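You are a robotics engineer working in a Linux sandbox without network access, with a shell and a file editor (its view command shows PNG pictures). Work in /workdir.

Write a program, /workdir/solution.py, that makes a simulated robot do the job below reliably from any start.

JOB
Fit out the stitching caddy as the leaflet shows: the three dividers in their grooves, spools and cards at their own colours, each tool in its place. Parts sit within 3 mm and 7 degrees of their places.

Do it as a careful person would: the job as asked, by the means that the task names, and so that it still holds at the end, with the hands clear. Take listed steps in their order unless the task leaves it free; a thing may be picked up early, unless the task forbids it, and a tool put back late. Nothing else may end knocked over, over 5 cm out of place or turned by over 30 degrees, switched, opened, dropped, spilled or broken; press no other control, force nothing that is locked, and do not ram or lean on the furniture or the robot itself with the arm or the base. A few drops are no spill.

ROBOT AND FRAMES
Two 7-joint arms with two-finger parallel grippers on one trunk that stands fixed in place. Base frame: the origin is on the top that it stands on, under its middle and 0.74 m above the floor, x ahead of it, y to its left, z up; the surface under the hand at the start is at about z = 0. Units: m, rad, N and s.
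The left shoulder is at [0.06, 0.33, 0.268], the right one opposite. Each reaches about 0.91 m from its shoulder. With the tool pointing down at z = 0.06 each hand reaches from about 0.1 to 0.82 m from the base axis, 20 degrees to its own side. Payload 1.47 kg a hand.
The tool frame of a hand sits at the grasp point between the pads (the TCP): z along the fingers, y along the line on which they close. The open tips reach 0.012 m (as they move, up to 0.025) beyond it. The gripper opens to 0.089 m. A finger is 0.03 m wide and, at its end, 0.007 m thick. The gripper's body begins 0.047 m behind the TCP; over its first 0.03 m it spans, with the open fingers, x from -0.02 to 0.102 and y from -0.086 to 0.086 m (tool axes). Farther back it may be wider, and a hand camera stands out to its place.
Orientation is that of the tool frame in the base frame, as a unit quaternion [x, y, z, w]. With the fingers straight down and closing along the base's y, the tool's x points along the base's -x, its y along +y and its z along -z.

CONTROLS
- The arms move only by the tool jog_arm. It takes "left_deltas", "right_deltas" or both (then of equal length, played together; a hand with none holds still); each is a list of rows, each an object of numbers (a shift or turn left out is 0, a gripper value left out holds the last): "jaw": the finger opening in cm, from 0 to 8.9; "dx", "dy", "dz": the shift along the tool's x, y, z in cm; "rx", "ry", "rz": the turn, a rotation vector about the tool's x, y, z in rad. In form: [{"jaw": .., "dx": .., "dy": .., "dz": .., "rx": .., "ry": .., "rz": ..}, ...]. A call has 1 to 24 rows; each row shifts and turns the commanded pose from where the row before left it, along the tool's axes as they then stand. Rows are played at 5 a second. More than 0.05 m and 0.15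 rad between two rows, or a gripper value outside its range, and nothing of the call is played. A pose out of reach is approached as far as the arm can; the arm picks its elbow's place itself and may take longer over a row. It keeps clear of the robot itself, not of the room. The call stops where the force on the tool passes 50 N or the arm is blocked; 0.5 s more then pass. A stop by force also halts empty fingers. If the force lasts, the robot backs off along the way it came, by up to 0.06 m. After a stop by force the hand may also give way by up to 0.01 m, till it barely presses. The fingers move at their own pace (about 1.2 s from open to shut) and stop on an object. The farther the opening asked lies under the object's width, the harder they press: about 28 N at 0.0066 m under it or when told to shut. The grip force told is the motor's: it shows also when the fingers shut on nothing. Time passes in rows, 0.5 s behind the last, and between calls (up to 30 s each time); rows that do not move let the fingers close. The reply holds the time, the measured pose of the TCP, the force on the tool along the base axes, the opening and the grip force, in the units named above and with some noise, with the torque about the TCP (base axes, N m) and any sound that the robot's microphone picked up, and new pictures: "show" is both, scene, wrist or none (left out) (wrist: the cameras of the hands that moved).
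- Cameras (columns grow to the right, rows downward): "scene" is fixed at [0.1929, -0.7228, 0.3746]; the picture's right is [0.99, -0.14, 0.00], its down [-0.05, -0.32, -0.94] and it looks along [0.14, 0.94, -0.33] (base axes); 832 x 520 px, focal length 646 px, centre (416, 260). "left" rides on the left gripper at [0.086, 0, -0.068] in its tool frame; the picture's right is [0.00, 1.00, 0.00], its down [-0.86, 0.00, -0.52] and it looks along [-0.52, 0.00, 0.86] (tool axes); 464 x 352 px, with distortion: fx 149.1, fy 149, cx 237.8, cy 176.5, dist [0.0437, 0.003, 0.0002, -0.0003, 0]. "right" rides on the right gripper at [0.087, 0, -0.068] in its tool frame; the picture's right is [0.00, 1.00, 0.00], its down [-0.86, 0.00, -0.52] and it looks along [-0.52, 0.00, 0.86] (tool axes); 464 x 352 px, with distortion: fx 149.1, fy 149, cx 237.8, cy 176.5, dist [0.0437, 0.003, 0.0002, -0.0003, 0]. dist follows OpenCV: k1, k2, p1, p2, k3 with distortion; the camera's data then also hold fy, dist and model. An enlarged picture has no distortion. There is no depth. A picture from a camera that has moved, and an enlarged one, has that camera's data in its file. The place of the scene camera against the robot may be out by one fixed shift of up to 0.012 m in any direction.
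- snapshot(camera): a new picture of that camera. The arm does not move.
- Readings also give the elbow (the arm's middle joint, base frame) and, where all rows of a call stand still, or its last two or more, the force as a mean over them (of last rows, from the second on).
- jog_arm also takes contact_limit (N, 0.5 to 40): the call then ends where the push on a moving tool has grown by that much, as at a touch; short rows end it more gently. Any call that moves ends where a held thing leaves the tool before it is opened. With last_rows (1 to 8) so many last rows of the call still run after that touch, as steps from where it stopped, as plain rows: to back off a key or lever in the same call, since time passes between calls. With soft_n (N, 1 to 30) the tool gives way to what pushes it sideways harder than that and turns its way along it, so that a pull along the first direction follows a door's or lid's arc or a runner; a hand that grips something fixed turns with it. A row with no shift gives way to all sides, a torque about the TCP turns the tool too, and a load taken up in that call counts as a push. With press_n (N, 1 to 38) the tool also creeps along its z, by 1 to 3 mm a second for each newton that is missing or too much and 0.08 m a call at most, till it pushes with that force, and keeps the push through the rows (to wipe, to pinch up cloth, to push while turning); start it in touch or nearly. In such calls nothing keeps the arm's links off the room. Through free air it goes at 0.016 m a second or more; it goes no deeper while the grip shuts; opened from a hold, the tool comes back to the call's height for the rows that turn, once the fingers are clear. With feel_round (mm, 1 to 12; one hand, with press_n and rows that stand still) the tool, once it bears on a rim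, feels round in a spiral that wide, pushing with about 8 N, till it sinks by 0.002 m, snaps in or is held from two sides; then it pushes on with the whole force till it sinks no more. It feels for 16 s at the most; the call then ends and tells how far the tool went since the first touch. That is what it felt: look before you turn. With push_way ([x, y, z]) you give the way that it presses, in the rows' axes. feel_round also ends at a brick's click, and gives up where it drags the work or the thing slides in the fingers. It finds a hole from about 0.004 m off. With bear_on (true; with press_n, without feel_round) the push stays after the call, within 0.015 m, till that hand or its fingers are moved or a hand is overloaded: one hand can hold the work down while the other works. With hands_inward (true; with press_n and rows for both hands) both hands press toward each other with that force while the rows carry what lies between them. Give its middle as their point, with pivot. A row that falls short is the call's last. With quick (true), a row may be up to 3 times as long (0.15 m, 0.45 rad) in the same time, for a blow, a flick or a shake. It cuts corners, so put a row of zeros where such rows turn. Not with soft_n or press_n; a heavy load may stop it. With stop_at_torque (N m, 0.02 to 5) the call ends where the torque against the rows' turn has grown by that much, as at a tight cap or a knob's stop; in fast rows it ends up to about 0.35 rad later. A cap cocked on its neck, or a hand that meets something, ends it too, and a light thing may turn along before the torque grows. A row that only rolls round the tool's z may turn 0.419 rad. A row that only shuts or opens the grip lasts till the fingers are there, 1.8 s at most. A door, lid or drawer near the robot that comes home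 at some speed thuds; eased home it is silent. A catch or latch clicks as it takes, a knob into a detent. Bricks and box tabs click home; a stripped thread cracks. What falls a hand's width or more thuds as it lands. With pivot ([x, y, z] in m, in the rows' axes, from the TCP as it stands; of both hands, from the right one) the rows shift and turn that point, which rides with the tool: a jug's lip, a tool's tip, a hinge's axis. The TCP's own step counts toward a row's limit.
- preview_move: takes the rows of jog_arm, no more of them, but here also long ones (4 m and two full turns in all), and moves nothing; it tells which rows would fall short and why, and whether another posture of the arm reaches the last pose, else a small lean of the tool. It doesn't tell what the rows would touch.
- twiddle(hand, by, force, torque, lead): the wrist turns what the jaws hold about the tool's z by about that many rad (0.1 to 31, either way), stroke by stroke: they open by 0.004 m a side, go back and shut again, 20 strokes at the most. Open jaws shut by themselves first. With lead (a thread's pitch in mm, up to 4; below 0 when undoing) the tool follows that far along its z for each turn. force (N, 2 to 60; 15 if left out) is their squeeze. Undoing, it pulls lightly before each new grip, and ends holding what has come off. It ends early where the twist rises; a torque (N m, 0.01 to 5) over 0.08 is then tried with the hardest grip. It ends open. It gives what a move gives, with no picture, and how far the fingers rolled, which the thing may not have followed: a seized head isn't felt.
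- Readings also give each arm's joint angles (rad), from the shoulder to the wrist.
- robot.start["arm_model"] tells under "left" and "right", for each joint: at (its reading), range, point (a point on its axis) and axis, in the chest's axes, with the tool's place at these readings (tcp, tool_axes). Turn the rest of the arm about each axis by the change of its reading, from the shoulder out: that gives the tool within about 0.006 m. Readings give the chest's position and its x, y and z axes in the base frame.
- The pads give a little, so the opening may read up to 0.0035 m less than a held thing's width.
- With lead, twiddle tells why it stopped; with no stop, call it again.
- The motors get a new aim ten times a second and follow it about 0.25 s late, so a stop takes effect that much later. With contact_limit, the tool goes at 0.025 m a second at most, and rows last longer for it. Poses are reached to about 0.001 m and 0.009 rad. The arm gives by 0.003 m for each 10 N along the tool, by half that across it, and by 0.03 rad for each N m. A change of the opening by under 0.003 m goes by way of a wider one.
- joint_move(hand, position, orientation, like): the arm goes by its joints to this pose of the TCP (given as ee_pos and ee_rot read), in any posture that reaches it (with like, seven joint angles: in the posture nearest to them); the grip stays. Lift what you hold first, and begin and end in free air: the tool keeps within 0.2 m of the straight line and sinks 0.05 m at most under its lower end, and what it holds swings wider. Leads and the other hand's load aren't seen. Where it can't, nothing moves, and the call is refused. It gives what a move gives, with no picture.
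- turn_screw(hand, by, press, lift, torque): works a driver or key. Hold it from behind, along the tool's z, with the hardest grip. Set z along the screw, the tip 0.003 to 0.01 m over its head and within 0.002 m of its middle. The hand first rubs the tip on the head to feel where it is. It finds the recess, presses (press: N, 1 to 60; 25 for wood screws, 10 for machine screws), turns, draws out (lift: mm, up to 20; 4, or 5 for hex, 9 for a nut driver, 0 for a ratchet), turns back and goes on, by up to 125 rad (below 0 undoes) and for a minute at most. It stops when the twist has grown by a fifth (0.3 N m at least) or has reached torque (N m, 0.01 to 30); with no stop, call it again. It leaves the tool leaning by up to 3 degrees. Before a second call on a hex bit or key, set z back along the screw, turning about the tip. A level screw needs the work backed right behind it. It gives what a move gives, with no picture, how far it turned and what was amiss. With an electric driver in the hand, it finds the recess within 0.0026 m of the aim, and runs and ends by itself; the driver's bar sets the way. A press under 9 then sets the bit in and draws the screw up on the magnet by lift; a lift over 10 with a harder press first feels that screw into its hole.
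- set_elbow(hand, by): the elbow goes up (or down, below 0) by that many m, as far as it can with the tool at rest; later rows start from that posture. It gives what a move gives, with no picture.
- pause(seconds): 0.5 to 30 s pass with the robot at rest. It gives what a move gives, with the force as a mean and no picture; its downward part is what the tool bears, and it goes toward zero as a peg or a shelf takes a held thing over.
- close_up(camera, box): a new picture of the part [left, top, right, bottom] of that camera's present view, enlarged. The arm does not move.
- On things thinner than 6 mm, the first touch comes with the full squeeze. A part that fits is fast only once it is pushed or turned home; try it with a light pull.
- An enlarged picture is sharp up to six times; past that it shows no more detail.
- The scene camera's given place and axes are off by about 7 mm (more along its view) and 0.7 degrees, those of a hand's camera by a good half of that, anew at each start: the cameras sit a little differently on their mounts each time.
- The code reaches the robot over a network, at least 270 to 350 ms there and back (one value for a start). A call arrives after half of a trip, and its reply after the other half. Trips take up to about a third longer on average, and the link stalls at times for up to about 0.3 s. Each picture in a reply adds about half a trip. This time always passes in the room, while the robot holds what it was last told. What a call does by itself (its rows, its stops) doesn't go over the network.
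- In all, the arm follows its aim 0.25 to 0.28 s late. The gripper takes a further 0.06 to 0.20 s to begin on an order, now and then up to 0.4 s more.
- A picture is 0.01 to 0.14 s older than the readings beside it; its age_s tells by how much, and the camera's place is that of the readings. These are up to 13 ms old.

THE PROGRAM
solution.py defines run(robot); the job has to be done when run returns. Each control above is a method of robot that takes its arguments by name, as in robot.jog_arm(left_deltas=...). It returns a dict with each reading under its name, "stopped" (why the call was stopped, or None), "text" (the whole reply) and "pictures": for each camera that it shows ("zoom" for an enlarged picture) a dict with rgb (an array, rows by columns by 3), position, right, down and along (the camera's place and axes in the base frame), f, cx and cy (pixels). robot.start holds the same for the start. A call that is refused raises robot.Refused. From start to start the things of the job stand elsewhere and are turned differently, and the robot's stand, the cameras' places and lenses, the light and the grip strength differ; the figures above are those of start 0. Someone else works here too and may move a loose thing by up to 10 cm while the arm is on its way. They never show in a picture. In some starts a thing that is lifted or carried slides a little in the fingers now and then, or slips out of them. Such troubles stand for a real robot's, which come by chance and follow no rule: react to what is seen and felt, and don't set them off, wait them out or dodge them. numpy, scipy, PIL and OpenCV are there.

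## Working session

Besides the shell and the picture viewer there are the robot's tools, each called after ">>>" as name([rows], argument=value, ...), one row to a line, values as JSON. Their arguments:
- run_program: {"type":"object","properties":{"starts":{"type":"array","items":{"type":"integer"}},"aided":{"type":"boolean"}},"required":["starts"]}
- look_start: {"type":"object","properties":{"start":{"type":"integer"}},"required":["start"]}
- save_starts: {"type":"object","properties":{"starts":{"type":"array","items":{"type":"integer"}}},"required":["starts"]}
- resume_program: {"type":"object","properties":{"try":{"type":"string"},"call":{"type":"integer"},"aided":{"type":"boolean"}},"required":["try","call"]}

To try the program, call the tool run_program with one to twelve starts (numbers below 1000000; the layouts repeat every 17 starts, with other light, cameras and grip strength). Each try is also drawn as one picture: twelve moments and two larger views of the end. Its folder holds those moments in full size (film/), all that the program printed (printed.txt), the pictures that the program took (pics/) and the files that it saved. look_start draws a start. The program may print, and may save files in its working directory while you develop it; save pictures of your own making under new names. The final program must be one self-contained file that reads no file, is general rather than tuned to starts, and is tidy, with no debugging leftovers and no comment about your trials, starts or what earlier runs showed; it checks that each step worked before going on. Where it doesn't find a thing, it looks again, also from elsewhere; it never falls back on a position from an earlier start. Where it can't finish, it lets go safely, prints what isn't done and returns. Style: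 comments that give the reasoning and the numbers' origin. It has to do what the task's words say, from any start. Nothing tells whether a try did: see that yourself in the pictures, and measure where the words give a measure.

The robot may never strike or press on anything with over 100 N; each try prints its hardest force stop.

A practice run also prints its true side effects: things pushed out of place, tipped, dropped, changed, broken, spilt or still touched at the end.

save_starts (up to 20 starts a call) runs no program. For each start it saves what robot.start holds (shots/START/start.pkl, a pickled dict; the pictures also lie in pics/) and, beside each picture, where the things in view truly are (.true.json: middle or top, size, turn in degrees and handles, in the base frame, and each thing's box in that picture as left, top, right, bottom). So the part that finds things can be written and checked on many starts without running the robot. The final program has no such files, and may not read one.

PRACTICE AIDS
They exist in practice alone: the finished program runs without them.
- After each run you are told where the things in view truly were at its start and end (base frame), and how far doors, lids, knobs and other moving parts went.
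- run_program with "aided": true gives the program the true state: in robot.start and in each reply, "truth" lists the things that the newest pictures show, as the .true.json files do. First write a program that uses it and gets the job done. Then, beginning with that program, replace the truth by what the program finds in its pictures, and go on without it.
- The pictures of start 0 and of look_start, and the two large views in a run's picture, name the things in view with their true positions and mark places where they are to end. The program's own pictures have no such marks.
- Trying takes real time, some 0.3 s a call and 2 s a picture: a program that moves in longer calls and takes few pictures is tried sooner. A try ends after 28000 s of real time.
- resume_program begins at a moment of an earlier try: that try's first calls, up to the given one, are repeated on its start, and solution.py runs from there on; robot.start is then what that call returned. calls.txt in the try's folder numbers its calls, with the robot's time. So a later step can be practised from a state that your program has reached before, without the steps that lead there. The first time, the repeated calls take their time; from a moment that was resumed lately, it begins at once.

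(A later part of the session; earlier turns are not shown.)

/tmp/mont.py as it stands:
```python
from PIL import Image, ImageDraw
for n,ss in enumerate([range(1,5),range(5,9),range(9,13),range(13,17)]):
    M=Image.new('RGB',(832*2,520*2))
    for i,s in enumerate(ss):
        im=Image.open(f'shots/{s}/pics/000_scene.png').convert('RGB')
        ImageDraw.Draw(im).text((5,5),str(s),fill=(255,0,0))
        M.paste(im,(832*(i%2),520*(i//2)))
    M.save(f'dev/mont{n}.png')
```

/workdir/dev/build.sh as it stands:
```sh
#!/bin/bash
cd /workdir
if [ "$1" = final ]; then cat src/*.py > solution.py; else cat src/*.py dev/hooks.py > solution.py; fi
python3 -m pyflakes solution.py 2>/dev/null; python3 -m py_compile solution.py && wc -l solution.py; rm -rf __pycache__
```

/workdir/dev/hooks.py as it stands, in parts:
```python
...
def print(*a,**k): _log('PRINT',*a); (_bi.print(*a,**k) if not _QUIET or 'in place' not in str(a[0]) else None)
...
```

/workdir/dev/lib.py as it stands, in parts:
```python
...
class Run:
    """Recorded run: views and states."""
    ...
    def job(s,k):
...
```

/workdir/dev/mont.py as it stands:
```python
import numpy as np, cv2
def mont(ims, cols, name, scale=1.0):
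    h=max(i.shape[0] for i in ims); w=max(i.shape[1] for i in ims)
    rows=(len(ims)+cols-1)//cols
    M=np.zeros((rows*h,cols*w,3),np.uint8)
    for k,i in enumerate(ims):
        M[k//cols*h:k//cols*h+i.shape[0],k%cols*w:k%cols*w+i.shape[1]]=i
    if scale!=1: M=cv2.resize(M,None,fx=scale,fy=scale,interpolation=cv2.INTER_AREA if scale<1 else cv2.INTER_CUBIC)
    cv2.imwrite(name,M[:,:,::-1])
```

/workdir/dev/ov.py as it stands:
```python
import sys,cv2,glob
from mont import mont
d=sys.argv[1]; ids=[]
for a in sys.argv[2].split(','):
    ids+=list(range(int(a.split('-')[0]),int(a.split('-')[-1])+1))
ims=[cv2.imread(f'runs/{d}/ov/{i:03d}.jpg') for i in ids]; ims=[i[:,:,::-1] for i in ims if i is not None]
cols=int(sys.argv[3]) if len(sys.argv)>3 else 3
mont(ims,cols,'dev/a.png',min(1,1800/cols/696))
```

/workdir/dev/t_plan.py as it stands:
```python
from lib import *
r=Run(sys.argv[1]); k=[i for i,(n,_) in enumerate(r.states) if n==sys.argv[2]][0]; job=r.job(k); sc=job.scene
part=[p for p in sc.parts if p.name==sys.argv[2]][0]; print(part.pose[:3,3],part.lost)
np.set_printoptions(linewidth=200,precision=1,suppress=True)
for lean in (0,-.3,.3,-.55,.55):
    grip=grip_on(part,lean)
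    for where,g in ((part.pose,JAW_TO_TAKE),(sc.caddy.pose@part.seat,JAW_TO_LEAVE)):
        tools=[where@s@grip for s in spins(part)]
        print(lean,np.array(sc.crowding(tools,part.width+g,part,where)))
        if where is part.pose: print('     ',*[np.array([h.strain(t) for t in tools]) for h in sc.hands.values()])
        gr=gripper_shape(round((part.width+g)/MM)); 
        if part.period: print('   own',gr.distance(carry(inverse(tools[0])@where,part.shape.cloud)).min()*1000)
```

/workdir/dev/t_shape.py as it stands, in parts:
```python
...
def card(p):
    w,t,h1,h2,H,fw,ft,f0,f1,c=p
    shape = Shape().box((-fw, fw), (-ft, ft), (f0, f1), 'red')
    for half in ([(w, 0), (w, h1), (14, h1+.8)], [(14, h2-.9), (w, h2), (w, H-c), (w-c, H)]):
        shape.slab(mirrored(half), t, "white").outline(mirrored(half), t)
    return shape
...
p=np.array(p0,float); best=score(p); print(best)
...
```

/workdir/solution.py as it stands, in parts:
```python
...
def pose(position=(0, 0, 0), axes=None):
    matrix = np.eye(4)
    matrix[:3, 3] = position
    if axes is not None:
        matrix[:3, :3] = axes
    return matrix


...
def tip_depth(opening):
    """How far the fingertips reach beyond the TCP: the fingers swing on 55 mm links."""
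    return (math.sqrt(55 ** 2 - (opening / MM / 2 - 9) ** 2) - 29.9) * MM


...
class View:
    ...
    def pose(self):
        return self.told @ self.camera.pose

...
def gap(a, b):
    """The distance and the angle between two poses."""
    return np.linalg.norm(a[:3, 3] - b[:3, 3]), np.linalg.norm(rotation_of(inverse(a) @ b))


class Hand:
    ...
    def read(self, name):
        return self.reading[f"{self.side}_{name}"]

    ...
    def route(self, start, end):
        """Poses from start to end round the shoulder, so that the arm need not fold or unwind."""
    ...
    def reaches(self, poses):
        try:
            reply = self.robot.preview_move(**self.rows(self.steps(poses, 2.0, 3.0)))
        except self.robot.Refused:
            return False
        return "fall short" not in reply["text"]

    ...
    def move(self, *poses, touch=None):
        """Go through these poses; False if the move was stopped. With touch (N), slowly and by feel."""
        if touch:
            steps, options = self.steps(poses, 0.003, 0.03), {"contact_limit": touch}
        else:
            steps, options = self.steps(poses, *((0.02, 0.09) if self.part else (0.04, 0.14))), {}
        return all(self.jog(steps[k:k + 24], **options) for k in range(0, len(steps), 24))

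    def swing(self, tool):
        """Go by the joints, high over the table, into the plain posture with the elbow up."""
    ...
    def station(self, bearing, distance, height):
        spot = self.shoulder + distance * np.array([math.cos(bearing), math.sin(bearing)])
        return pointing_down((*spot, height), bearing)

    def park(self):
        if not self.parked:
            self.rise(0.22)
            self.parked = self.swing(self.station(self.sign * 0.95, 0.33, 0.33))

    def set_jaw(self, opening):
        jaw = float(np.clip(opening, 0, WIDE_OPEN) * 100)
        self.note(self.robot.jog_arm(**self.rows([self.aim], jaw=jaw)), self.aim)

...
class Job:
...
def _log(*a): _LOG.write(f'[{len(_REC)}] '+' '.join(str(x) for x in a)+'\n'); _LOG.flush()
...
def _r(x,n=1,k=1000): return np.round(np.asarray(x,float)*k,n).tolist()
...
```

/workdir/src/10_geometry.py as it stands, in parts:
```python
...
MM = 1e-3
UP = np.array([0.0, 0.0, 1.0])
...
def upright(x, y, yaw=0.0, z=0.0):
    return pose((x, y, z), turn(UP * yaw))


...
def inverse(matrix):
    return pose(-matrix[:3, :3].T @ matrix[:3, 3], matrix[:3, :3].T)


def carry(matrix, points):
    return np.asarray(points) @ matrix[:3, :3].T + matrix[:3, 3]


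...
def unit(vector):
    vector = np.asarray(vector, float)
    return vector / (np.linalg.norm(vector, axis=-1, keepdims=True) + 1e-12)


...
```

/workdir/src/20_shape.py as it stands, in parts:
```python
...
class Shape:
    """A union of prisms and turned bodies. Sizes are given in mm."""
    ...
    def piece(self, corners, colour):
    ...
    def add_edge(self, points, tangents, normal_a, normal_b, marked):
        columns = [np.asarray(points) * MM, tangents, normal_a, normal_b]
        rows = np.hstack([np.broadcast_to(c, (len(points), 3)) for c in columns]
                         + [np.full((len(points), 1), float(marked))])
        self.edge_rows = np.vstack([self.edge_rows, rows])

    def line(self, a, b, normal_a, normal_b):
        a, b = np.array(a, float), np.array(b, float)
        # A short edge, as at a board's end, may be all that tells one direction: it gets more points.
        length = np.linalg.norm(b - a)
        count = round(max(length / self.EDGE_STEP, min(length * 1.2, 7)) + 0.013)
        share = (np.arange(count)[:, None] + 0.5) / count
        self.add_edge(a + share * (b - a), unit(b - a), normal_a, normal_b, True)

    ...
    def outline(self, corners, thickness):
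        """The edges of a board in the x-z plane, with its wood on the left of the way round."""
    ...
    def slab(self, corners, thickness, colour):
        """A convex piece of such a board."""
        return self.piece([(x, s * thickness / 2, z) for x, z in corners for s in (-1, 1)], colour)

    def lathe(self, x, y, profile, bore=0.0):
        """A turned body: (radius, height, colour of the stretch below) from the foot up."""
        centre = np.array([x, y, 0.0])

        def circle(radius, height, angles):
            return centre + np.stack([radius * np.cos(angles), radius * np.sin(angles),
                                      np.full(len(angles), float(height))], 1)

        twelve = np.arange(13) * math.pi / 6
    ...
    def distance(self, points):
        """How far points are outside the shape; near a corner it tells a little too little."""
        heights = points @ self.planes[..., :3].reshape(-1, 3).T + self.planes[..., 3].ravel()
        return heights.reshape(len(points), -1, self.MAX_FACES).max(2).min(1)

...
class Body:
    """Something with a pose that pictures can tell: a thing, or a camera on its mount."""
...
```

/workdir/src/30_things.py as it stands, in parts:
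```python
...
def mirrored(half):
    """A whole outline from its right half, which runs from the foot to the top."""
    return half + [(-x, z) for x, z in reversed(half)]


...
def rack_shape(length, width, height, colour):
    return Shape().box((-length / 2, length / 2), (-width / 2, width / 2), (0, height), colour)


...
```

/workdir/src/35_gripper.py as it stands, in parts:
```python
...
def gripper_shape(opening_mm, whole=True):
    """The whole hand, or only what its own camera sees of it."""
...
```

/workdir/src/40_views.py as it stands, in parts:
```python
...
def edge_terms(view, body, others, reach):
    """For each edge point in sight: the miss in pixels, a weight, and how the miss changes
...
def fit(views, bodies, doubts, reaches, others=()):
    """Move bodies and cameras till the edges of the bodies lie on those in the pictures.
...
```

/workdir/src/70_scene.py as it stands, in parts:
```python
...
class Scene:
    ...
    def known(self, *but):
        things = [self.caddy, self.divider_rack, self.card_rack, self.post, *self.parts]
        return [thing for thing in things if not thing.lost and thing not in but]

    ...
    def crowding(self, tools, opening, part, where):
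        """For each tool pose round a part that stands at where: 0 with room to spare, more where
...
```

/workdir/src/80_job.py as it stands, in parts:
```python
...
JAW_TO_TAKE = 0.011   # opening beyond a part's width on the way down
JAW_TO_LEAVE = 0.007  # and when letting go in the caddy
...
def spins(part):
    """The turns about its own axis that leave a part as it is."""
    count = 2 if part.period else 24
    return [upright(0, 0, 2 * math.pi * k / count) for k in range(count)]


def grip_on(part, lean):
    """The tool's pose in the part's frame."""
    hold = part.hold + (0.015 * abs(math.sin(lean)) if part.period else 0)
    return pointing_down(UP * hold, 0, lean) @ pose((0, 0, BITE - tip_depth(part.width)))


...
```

```bash
cd /workdir; grep -E "fit#.*card|search.*card" runs/014_start0/log.txt | cut -c1-170; python3 dev/t_plan.py 014_start0 "short divider" | head -20
```

```text
[45]   search card rack 16 [(0.56, [296.0, -180.0, -0.0], 1.0), (0.28, [452.0, -66.0, 0.0], 1.0), (0.24, [452.0, 127.0, -0.0], 1.0), (0.23, [333.0, -180.0, -0.0], 1.0)]
[45]   search teal card 16 [(0.34, [332.0, -157.0, -0.0], 1.0), (0.06, [290.0, -44.0, -0.0], 1.0), (0.03, [357.0, -252.0, 0.0], 1.0)]
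[45]   search orange card 16 [(0.32, [332.0, -204.0, -0.0], 1.0), (0.07, [279.0, -3.0, 0.0], 1.0), (0.04, [346.0, -160.0, -0.0], 1.0), (0.02, [448.0, -431.0, -0.0], 1.0)]
[45]   search purple card 16 [(0.35, [260.0, -158.0, -0.0], 1.0), (0.05, [361.0, -34.0, 0.0], 1.0), (0.02, [383.0, -40.0, -0.0], 1.0)]
[45]   search pink card 16 [(0.37, [260.0, -204.0, -0.0], 1.0), (0.22, [260.0, -158.0, -0.0], 1.0), (0.07, [342.0, -1.0, 0.0], 1.0), (0.05, [369.0, -1.0, -0.0], 1.0)]
[137]   fit#27 teal card q=0.69 col=0.41 moved [0.2, -0.2, 0.0] rot [0.0, 0.0, 0.8]
[139]   fit#28 teal card q=0.55 col=0.48 moved [-0.0, 0.3, 0.0] rot [0.0, 0.0, -0.1]
[144]   search teal card 4 [(0.06, [292.0, -48.0, -0.0], 1.0), (0.0, [354.0, -269.0, 0.0], 1.0)]
[149]   search teal card 4 [(0.06, [292.0, -49.0, -0.0], 1.0), (0.0, [360.0, -261.0, -0.0], 1.0)]
[154]   search teal card 4 [(0.06, [293.0, -47.0, -0.0], 1.0), (0.0, [354.0, -270.0, 0.0], 1.0)]
[160]   fit#29 orange card q=0.69 col=0.39 moved [-0.4, 0.2, 0.0] rot [-0.0, -0.0, 1.4]
[162]   fit#30 orange card q=0.74 col=0.42 moved [-0.1, -0.1, 0.0] rot [-0.0, -0.0, 0.2]
[168]   fit#32 orange card q=0.80 col=0.50 moved [-0.6, -0.7, 0.4] rot [-0.4, -0.5, -0.2]
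[170]   fit#34 orange card q=0.74 col=0.42 moved [0.1, -0.1, 0.1] rot [-0.1, 0.1, 0.0]
[170]   fit#35 orange card q=0.74 col=0.36 moved [0.5, -0.0, 1.3] rot [-0.0, 0.5, 0.1]
[176]   fit#37 orange card q=0.75 col=0.24 moved [0.1, -0.1, 0.0] rot [-0.1, -0.2, 0.1]
[176]   fit#38 orange card q=0.75 col=0.36 moved [-2.7, -0.3, -2.9] rot [-0.0, 3.1, 1.0]
[184]   fit#40 orange card q=0.67 col=0.42 moved [-0.2, 0.0, 0.0] rot [0.0, 0.2, -0.0]
[184]   fit#41 orange card q=0.74 col=0.41 moved [3.0, 0.1, 2.0] rot [0.0, -4.3, -0.4]
[189]   fit#43 orange card q=0.69 col=0.29 moved [-1.4, -0.0, -0.8] rot [-0.3, 1.1, -0.7]
[189]   fit#44 orange card q=0.73 col=0.27 moved [0.1, -0.0, -0.2] rot [0.0, -0.7, 0.1]
[191]   fit#46 orange card q=0.70 col=0.26 moved [0.2, 0.2, 0.0] rot [0.3, -0.2, 0.1]
[191]   fit#47 orange card q=0.67 col=0.26 moved [0.2, -0.0, 0.5] rot [0.0, 0.2, 0.1]
[196]   fit#49 orange card q=0.77 col=0.62 moved [0.3, -0.4, -0.3] rot [-0.0, -0.3, 0.2]
[ 4.31043715e-01  1.12985206e-01 -1.18569332e-10] False
0 [0.6 0.6]
      [0.  0.6] [1.1 0.1]
   own 5.549964107072807
0 [0.1 0.1]
   own 3.5499641070728063
-0.3 [1.1 0.9]
      [0.  0.4] [0.9 0.6]
   own 5.5499654725655265
-0.3 [0. 0.]
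   own 3.549965472565519
0.3 [0.9 1.1]
      [0.1 0.8] [1.8 0. ]
   own 5.549964107072808
0.3 [0.  0.2]
   own 3.5499654725655256
-0.55 [inf inf]
      [0.  0.3] [0.8 1.4]
   own 5.549965472565526
-0.55 [0. 0.]
```

```bash
cd /workdir; python3 dev/ov.py 014_start0 27,28,29,30,32,34,37,49 4
```

```text
(no output)
```

View /workdir/dev/a.png

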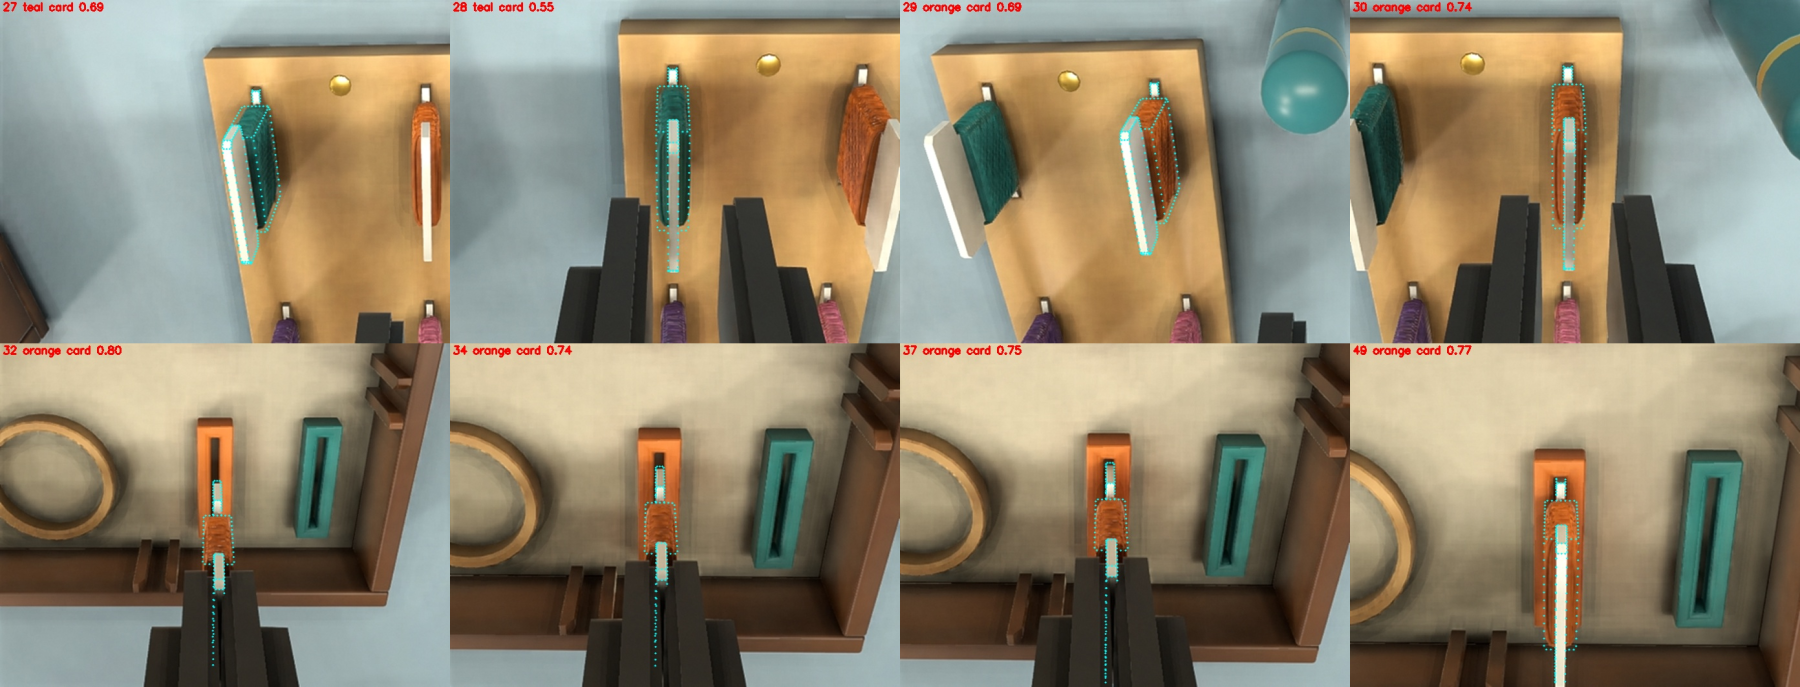

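```bash
cd /workdir; cat > dev/exp_near.py <<'E'

def _go(h,T):
    way=h.route(h.tool,T); ok=h.reaches(way)
    if ok: h.move(*way)
    return ok
def _jr(self):
    sc=self.scene; L,R=sc.hands['left'],sc.hands['right']; robot=L.robot
    for box in ([372,385,442,429],[435,375,505,419],[372,410,442,454],[440,400,510,444]): robot.close_up(camera='scene',box=box)
    s=math.sqrt(.5)
    for name in ('div','card_low','card_high','div60'):
        a=math.radians(30 if name=='div60' else 45)
        u=np.array([0,math.sin(a),math.cos(a)]); n=np.array([0,math.cos(a),-math.sin(a)])   # n: tool z of A (right)
        c=np.array([0.36,0,0.18]); X=np.array([1.,0,0])
        def T(p,x,z): return pose(p,np.stack([x,np.cross(z,x),z],1))
        if name.startswith('div'):
            A=T(c+X*0.05+u*0.014+n*(0.003-tip_depth(0.028)),X,n); B=T(c+u*(0.014+tip_depth(0.006)),-X,-u); ja,jb=0.028,0.017
        else:
            A=T(c+n*(0.003-tip_depth(0.034)),-u if name=='card_low' else u,n); B=T(c+u*(0.036+tip_depth(0.002)),X,-u); ja,jb=0.034,0.013
        for h in (L,R): h.parked=False; h.park()
        R.set_jaw(ja); L.set_jaw(jb)
        R.swing(R.station(0.6,0.36,0.24)); okA=_go(R,A)
        L.swing(L.station(-0.2,0.3,0.3)); okB=_go(L,B@pose((0,0,-0.1)))
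        _log('EXP',name,okA,okB)
        if okA and okB:
            for d in (0.06,0.04,0.02,0.01,0):
                t=B@pose((0,0,-d)); ok=L.reaches([t]); L.move(t,touch=4)
                _log('EXP  ',d,ok,_r(gap(L.tool,t)[0]),L.read('wrist_force'),L.reading['stopped'],_r(gap(pose(L.reading['right_ee_pos']),pose(A[:3,3]))[0]))
            robot.snapshot(camera='scene'); robot.snapshot(camera='left')
            L.move(B@pose((0,0,-0.12)))
        L.park()
Job.run=_jr
E
dev/build.sh; cat dev/exp_near.py >> solution.py
```

```text
1492 solution.py
```

>>> run_program(starts=[0], aided=true)

```text
start 0: the program ran to its end; ended at 164 s after 103 calls; force stops 0; side effects: none; picture: runs/015_start0/film.png
truly, at the start (base frame, m): stitching caddy middle [0.317, 0.055, 0.021], turned -84.0 degrees; handle divider middle [0.476, 0.03, 0.037], turned -90.0 degrees; short divider middle [0.43, 0.113, 0.014], turned -90.0 degrees; short divider middle [0.43, -0.053, 0.014], turned -90.0 degrees; silk spool middle [0.299, 0.33, 0.02], turned 86.0 degrees; silk spool middle [0.168, 0.26, 0.02], turned 158.0 degrees; silk spool middle [0.229, 0.229, 0.02], turned 137.0 degrees; silk spool middle [0.308, 0.257, 0.02], turned 162.0 degrees; floss card middle [0.259, -0.203, 0.023], turned -90.0 degrees; floss card middle [0.259, -0.157, 0.023], turned -90.0 degrees; floss card middle [0.331, -0.203, 0.023], turned -90.0 degrees; floss card middle [0.331, -0.157, 0.023], turned -90.0 degrees; barrel pincushion middle [0.449, 0.222, 0.024], turned 96.0 degrees; needle case middle [0.363, -0.246, 0.034], turned -77.0 degrees; steel thimble middle [0.222, -0.247, 0.011], turned -178.0 degrees; caddy leaflet middle [0.629, 0.011, 0.133], turned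 -89.0 degrees
truly, at the end (base frame, m): stitching caddy middle [0.317, 0.055, 0.021], turned -84.0 degrees; handle divider middle [0.476, 0.03, 0.037], turned -90.0 degrees; short divider middle [0.43, 0.113, 0.014], turned -90.0 degrees; short divider middle [0.43, -0.053, 0.014], turned -90.0 degrees; silk spool middle [0.299, 0.33, 0.02], turned 86.0 degrees; silk spool middle [0.168, 0.26, 0.02], turned 158.0 degrees; silk spool middle [0.229, 0.229, 0.02], turned 137.0 degrees; silk spool middle [0.308, 0.257, 0.02], turned 162.0 degrees; floss card middle [0.259, -0.203, 0.023], turned -90.0 degrees; floss card middle [0.259, -0.157, 0.023], turned -90.0 degrees; floss card middle [0.331, -0.203, 0.023], turned -90.0 degrees; floss card middle [0.331, -0.157, 0.023], turned -90.0 degrees; barrel pincushion middle [0.449, 0.222, 0.024], turned 96.0 degrees; needle case middle [0.363, -0.246, 0.034], turned -77.0 degrees; steel thimble middle [0.222, -0.247, 0.011], turned -178.0 degrees; caddy leaflet middle [0.629, 0.011, 0.133], turned -89.0 degrees
```

```bash
cd /workdir; grep -E "EXP|preview|REFUS" runs/015_start0/log.txt | cut -c1-260; ls runs/015_start0/pics | grep png | head -30; cat dev/mont.py
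```

```text
[14] EXP div True True
[16] EXP   0.06 True 0.8 [0.8, 0.3, 0.7] None 1.0
[18] EXP   0.04 True 1.3 [-0.6, 0.9, 0.1] None 0.9
[20] EXP   0.02 True 1.4 [0.0, 0.2, -1.2] None 1.0
[22] EXP   0.01 True 2.1 [0.3, 1.0, -0.2] None 1.0
[24] EXP   0 True 2.1 [-0.5, -0.3, -0.2] None 1.0
[39] EXP card_low True True
[41] EXP   0.06 True 2.3 [-0.1, -0.3, 0.1] None 1.4
[43] EXP   0.04 True 1.7 [0.4, -0.2, -0.3] None 1.3
[45] EXP   0.02 True 1.3 [0.9, -0.3, 0.4] None 1.4
[47] EXP   0.01 True 0.5 [0.1, 1.0, -0.1] None 1.4
[49] EXP   0 True 0.6 [-1.0, 0.1, -0.1] None 1.4
[64] EXP card_high True True
[66] EXP   0.06 True 2.1 [-0.1, 0.2, -0.3] None 0.7
[68] EXP   0.04 True 1.3 [0.0, 0.2, -0.5] None 0.7
[70] EXP   0.02 True 1.5 [0.9, -0.4, 0.6] None 0.7
[72] EXP   0.01 True 1.1 [-0.6, -0.7, 0.6] None 0.7
[74] EXP   0 True 1.4 [0.9, 0.2, -0.1] None 0.7
[89] EXP div60 True True
[91] EXP   0.06 True 0.6 [1.2, 0.5, -1.4] None 0.9
[93] EXP   0.04 True 1.0 [0.1, 0.1, -0.8] None 0.9
[95] EXP   0.02 True 1.3 [0.0, -0.6, -0.2] None 0.9
[97] EXP   0.01 True 1.3 [0.2, 0.0, 0.4] None 0.9
[99] EXP   0 True 1.3 [0.2, -0.1, -0.2] None 0.9
000_left.png
000_right.png
000_scene.png
001_zoom.png
002_zoom.png
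003_zoom.png
004_zoom.png
031_scene.png
032_left.png
062_scene.png
063_left.png
092_scene.png
093_left.png
121_scene.png
122_left.png
import numpy as np, cv2
def mont(ims, cols, name, scale=1.0):
    h=max(i.shape[0] for i in ims); w=max(i.shape[1] for i in ims)
    rows=(len(ims)+cols-1)//cols
    M=np.zeros((rows*h,cols*w,3),np.uint8)
    for k,i in enumerate(ims):
        M[k//cols*h:k//cols*h+i.shape[0],k%cols*w:k%cols*w+i.shape[1]]=i
    if scale!=1: M=cv2.resize(M,None,fx=scale,fy=scale,interpolation=cv2.INTER_AREA if scale<1 else cv2.INTER_CUBIC)
    cv2.imwrite(name,M[:,:,::-1])
```

```bash
cd /workdir; python3 - <<'E'
import sys; sys.path.insert(0,'dev')
from mont import mont; import cv2
d='runs/015_start0/pics/'
ims=[cv2.imread(d+f)[:,:,::-1] for f in ('003_zoom.png','004_zoom.png','031_scene.png','062_scene.png')]
print([i.shape for i in ims]); mont(ims,2,'dev/a.png',1.0)
E
```

```text
[(520, 832, 3), (520, 832, 3), (520, 832, 3), (520, 832, 3)]
```

View /workdir/dev/a.png

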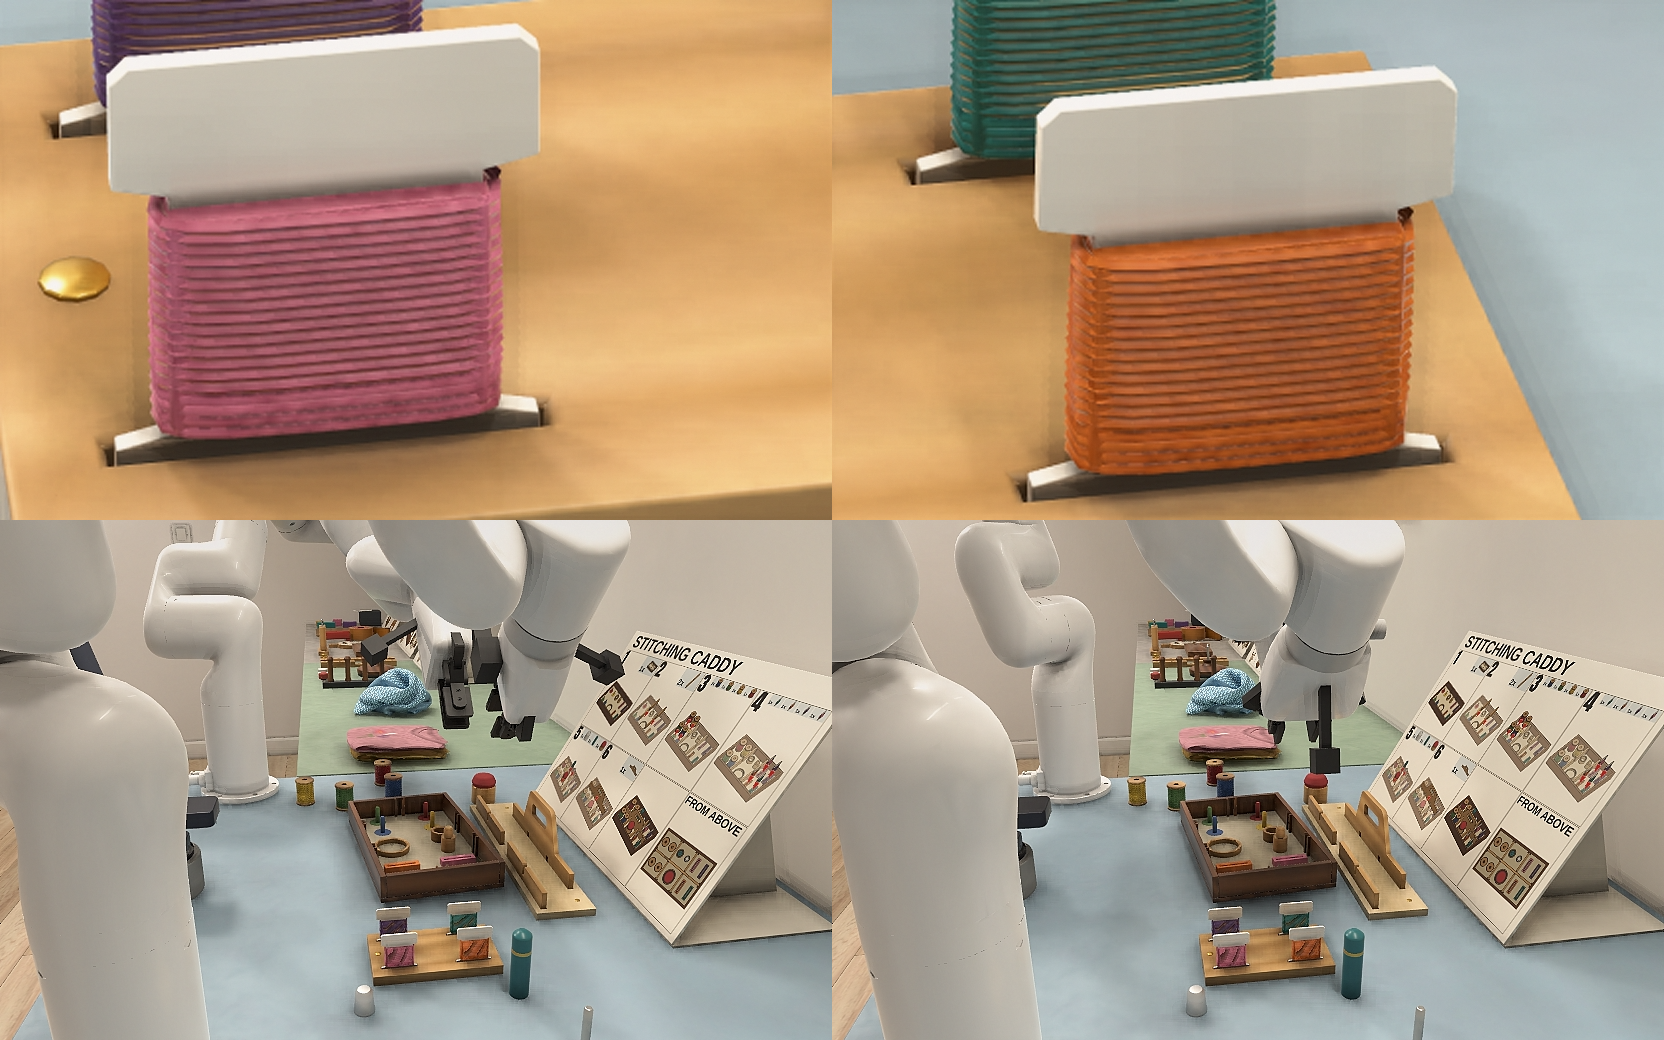

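```bash
cd /workdir; cat dev/t_shape.py; cat > dev/t_plan.py <<'E'
from lib import *
r=Run(sys.argv[1]); k=int(sys.argv[2]); job=r.job(k); sc=job.scene
part=[p for p in sc.parts if p.name==r.states[k][0] and not p.seated][0]; print(part.name,part.pose[:3,3],part.lost)
np.set_printoptions(linewidth=200,precision=1,suppress=True)
for lean in (0,-.3,.3):
    grip=grip_on(part,lean)
    for where,g in ((part.pose,JAW_TO_TAKE),(sc.caddy.pose@part.seat,JAW_TO_LEAVE)):
        tools=[where@s@grip for s in spins(part)]
        gr=gripper_shape(round((part.width+g)/MM))
        print(lean,np.array(sc.crowding(tools,part.width+g,part,where)),[(t.name,round(d*1e3,1)) for t in sc.known(part) for d in [gr.distance(carry(inverse(tools[0]),t.cloud)).min()] if d<0.01])
E
python3 dev/t_plan.py 014_start0 1
```

```text
from lib import *
from scipy.optimize import minimize
runs=[Run(r) for r in sys.argv[2].split(',')]
kind=sys.argv[1]
def spool(p):
    rf,c,t1,t2,rt,H,b=p
    return Shape().lathe(0,0,[(rf-c,0,'beech'),(rf,c,'beech'),(rf,t1,'beech'),(rt,t2,'beech'),(rt,H-t2,'red'),(rf,H-t1,'beech'),(rf,H-c,'beech'),(rf-c,H,'birch')],bore=b)
def thimble(p):
    r0,h0,r1,h1,r2,h2,r3,h3=p
    return Shape().lathe(0,0,[(r0,0,'steel'),(r0,h0,'steel'),(r1,h1,'steel'),(r2,h2,'steel'),(r3,h3,'white')])
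def pin(p):
    r,c,h,r1,r2,h2,r3,h3,r4,h4=p
    return Shape().lathe(0,0,[(r-c,0,'oak'),(r,c,'oak'),(r,h-c,'oak'),(r1,h,'oak'),(r2,h2,'velvet'),(r3,h3,'velvet'),(r4,h4,'velvet'),(3,48,'velvet')])
def card(p):
    w,t,h1,h2,H,fw,ft,f0,f1,c=p
    shape = Shape().box((-fw, fw), (-ft, ft), (f0, f1), 'red')
    for half in ([(w, 0), (w, h1), (14, h1+.8)], [(14, h2-.9), (w, h2), (w, H-c), (w-c, H)]):
        shape.slab(mirrored(half), t, "white").outline(mirrored(half), t)
    return shape
mk,p0={'spool':(spool,[14.9,.9,3,3.2,13.1,40,4.15]),'thimble':(thimble,[9.5,2,8.95,3,7.63,18.5,5.5,21.6]),'pincushion':(pin,[18.95,.9,30,18.1,19.2,35.5,15.7,43.5,12.7,46]),'card':(card,[17,2.1,11,35.2,45.7,13.5,3.6,13,34.3,1.5])}[kind]
data=[]
for r in runs:
    seen=set()
    for f in r.fits:
        key=f['views'][-1]['idx']
        if kind in f['name'] and f['q']>0.45 and key not in seen and (len(f['views'])==2 or f['pose'][2,3]>0.02) and not np.allclose(f['doubt'][3],0.03):
            seen.add(key); data.append(([r.view(d) for d in f['views']],f['pose'],f['pose'][2,3]>0.01))
data=data[::max(1,len(data)//18)]
print(len(data))
def score(p,detail=False):
    sh=mk(p); tot=0; ims=[]; qs=[]
    for vs,P,held in data:
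        b=Body(sh,P); q=fit(vs,[b],{b:[.001,.001,.001 if held else .0003,.01 if held else .003,.02 if held else .003,0.01*(kind=='card')]},(1,.7,.7)); qs.append(q)
        for v in vs:
            m,w,_,_=edge_terms(v,b,[],0.0007)
            if len(m): tot+=np.mean(np.minimum(w*2,1)*np.exp(-(m/1.0)**2))/len(vs)
        if detail: ims.append(draw(vs[-1],[b])[60:704,200:760])
    if detail: print(np.round(qs,2)); mont(ims[:8],4,'dev/a.png',0.8)
    return -tot/len(data)
p=np.array(p0,float); best=score(p); print(best)
for step in (0.4,0.25,0.15,0.1):
  for rep in range(2):
    for i in range(len(p)):
        for s in (step,-step):
            q=p.copy(); q[i]+=s
            try: v=score(q)
            except Exception: continue
            if v<best: best,p=v,q; break
  print(step,round(best,3),p.round(2).tolist(),flush=True)
score(p,True)
short divider [ 4.31189345e-01 -5.30921483e-02 -7.27168450e-11] False
0 [inf inf] [('caddy', np.float64(-1.8)), ('divider rack', np.float64(4.9))]
0 [0.5 0.5] [('caddy', np.float64(5.1))]
-0.3 [inf inf] [('caddy', np.float64(-1.8)), ('divider rack', np.float64(4.4))]
-0.3 [0.7 0.7] [('caddy', np.float64(4.6))]
0.3 [inf inf] [('caddy', np.float64(-1.8)), ('divider rack', np.float64(4.2)), ('handle divider', np.float64(3.7))]
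0.3 [0.7 0.7] [('caddy', np.float64(4.6))]
```

```bash
cd /workdir; python3 - <<'E'
p='src/20_shape.py'; s=open(p).read()
s=s.replace('''    def line(self, a, b, normal_a, normal_b):
        a, b''','''    def line(self, a, b, normal_a, normal_b, marked=True):
        a, b''')
s=s.replace("self.add_edge(a + share * (b - a), unit(b - a), normal_a, normal_b, True)","self.add_edge(a + share * (b - a), unit(b - a), normal_a, normal_b, marked)")
s=s.replace('''    def lathe(self''','''    def bundle(self, corners, low, high, colour):
        """A soft upright body with this section (anticlockwise): only its contour shows."""
        self.piece([(x, y, z) for x, y in corners for z in (low, high)], colour)
        sides = list(zip(corners, corners[1:] + corners[:1]))
        normals = [unit([b[1] - a[1], a[0] - b[0], 0]) for a, b in sides]
        for k, (a, b) in enumerate(sides):
            self.line((*a, low), (*a, high), normals[k], normals[k - 1], marked=False)
            self.line((*a, low), (*b, low), normals[k], -UP, marked=False)
            self.line((*a, high), (*b, high), normals[k], UP, marked=False)
        return self

    def lathe(self''')
open(p,'w').write(s)
p='dev/t_shape.py'; s=open(p).read()
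a=s.index('def card(p)'); b=s.index('mk,p0')
s=s[:a]+'''def card(p):
    w,t,h1,h2,H,x0,y0,x1,y1,x2,y2,f0,f1,c=p
    quarter=[(x0,y0),(x1,y1),(x2,y2)]
    shape = Shape().bundle(mirrored([(x,-y) for x,y in quarter[::-1]]+quarter), f0, f1, 'red')
    for half in ([(w, c), (w, h1), (13, h1+1)], [(13, h2-1), (w, h2), (w, H-c), (w-c, H)]):
        if half[0][1]==c: half=[(w-c,0)]+half
        shape.slab(mirrored(half), t, "white").outline(mirrored(half), t)
    return shape
'''+s[b:]
s=s.replace("[17,2.1,11,35.2,45.7,13.5,3.6,13,34.3,1.5]","[17,2.1,11,35,46,13.8,1.0,12.5,2.6,7,3.4,12.5,33.5,1.5]")
s=s.replace("and not np.allclose(f['doubt'][3],0.03):","and not np.allclose(f['doubt'][3],0.03) and (f['pose'][2,3]<0.01 or f['q']>0.72):")
s=s.replace("b=Body(sh,P); q=fit(vs,[b],{b:[","b=Body(sh,P); oth=[] if held else [Body(rack_shape(80,80,10,'pine'),upright(*P[:2,3]))]; q=fit(vs,[b],{b:[").replace("(1,.7,.7)); qs","(1,.7,.7),oth); qs").replace("edge_terms(v,b,[],0.0007)","edge_terms(v,b,[b]+oth,0.0007)")
s=s.replace("(len(f['views'])==2 or f['pose'][2,3]>0.02)","True")
open(p,'w').write(s)
E
time python3 dev/t_shape.py card 014_start0,014_start3
```

```text
16
-0.6989893827850727
0.4 -0.747 [17.0, 2.1, 11.0, 35.0, 46.0, 13.8, 1.0, 12.9, 2.6, 7.0, 3.8, 12.5, 32.7, 1.5]
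0.25 -0.759 [16.75, 2.1, 11.0, 35.0, 46.0, 13.8, 1.0, 12.9, 2.6, 7.5, 3.8, 12.75, 32.95, 1.5]
0.15 -0.768 [16.9, 2.1, 11.15, 35.0, 46.0, 13.8, 0.85, 12.9, 2.6, 7.65, 3.8, 12.75, 32.95, 1.5]
0.1 -0.769 [16.9, 2.1, 11.15, 35.2, 46.1, 13.8, 0.75, 12.9, 2.6, 7.65, 3.8, 12.75, 32.95, 1.5]
[0.91 0.9  0.89 0.93 0.94 0.89 0.85 0.88 0.83 0.86 0.9  0.93 0.87 0.87
 0.9  0.83]
real	2m7.345s
user	1m57.909s
sys	0m0.699s
```

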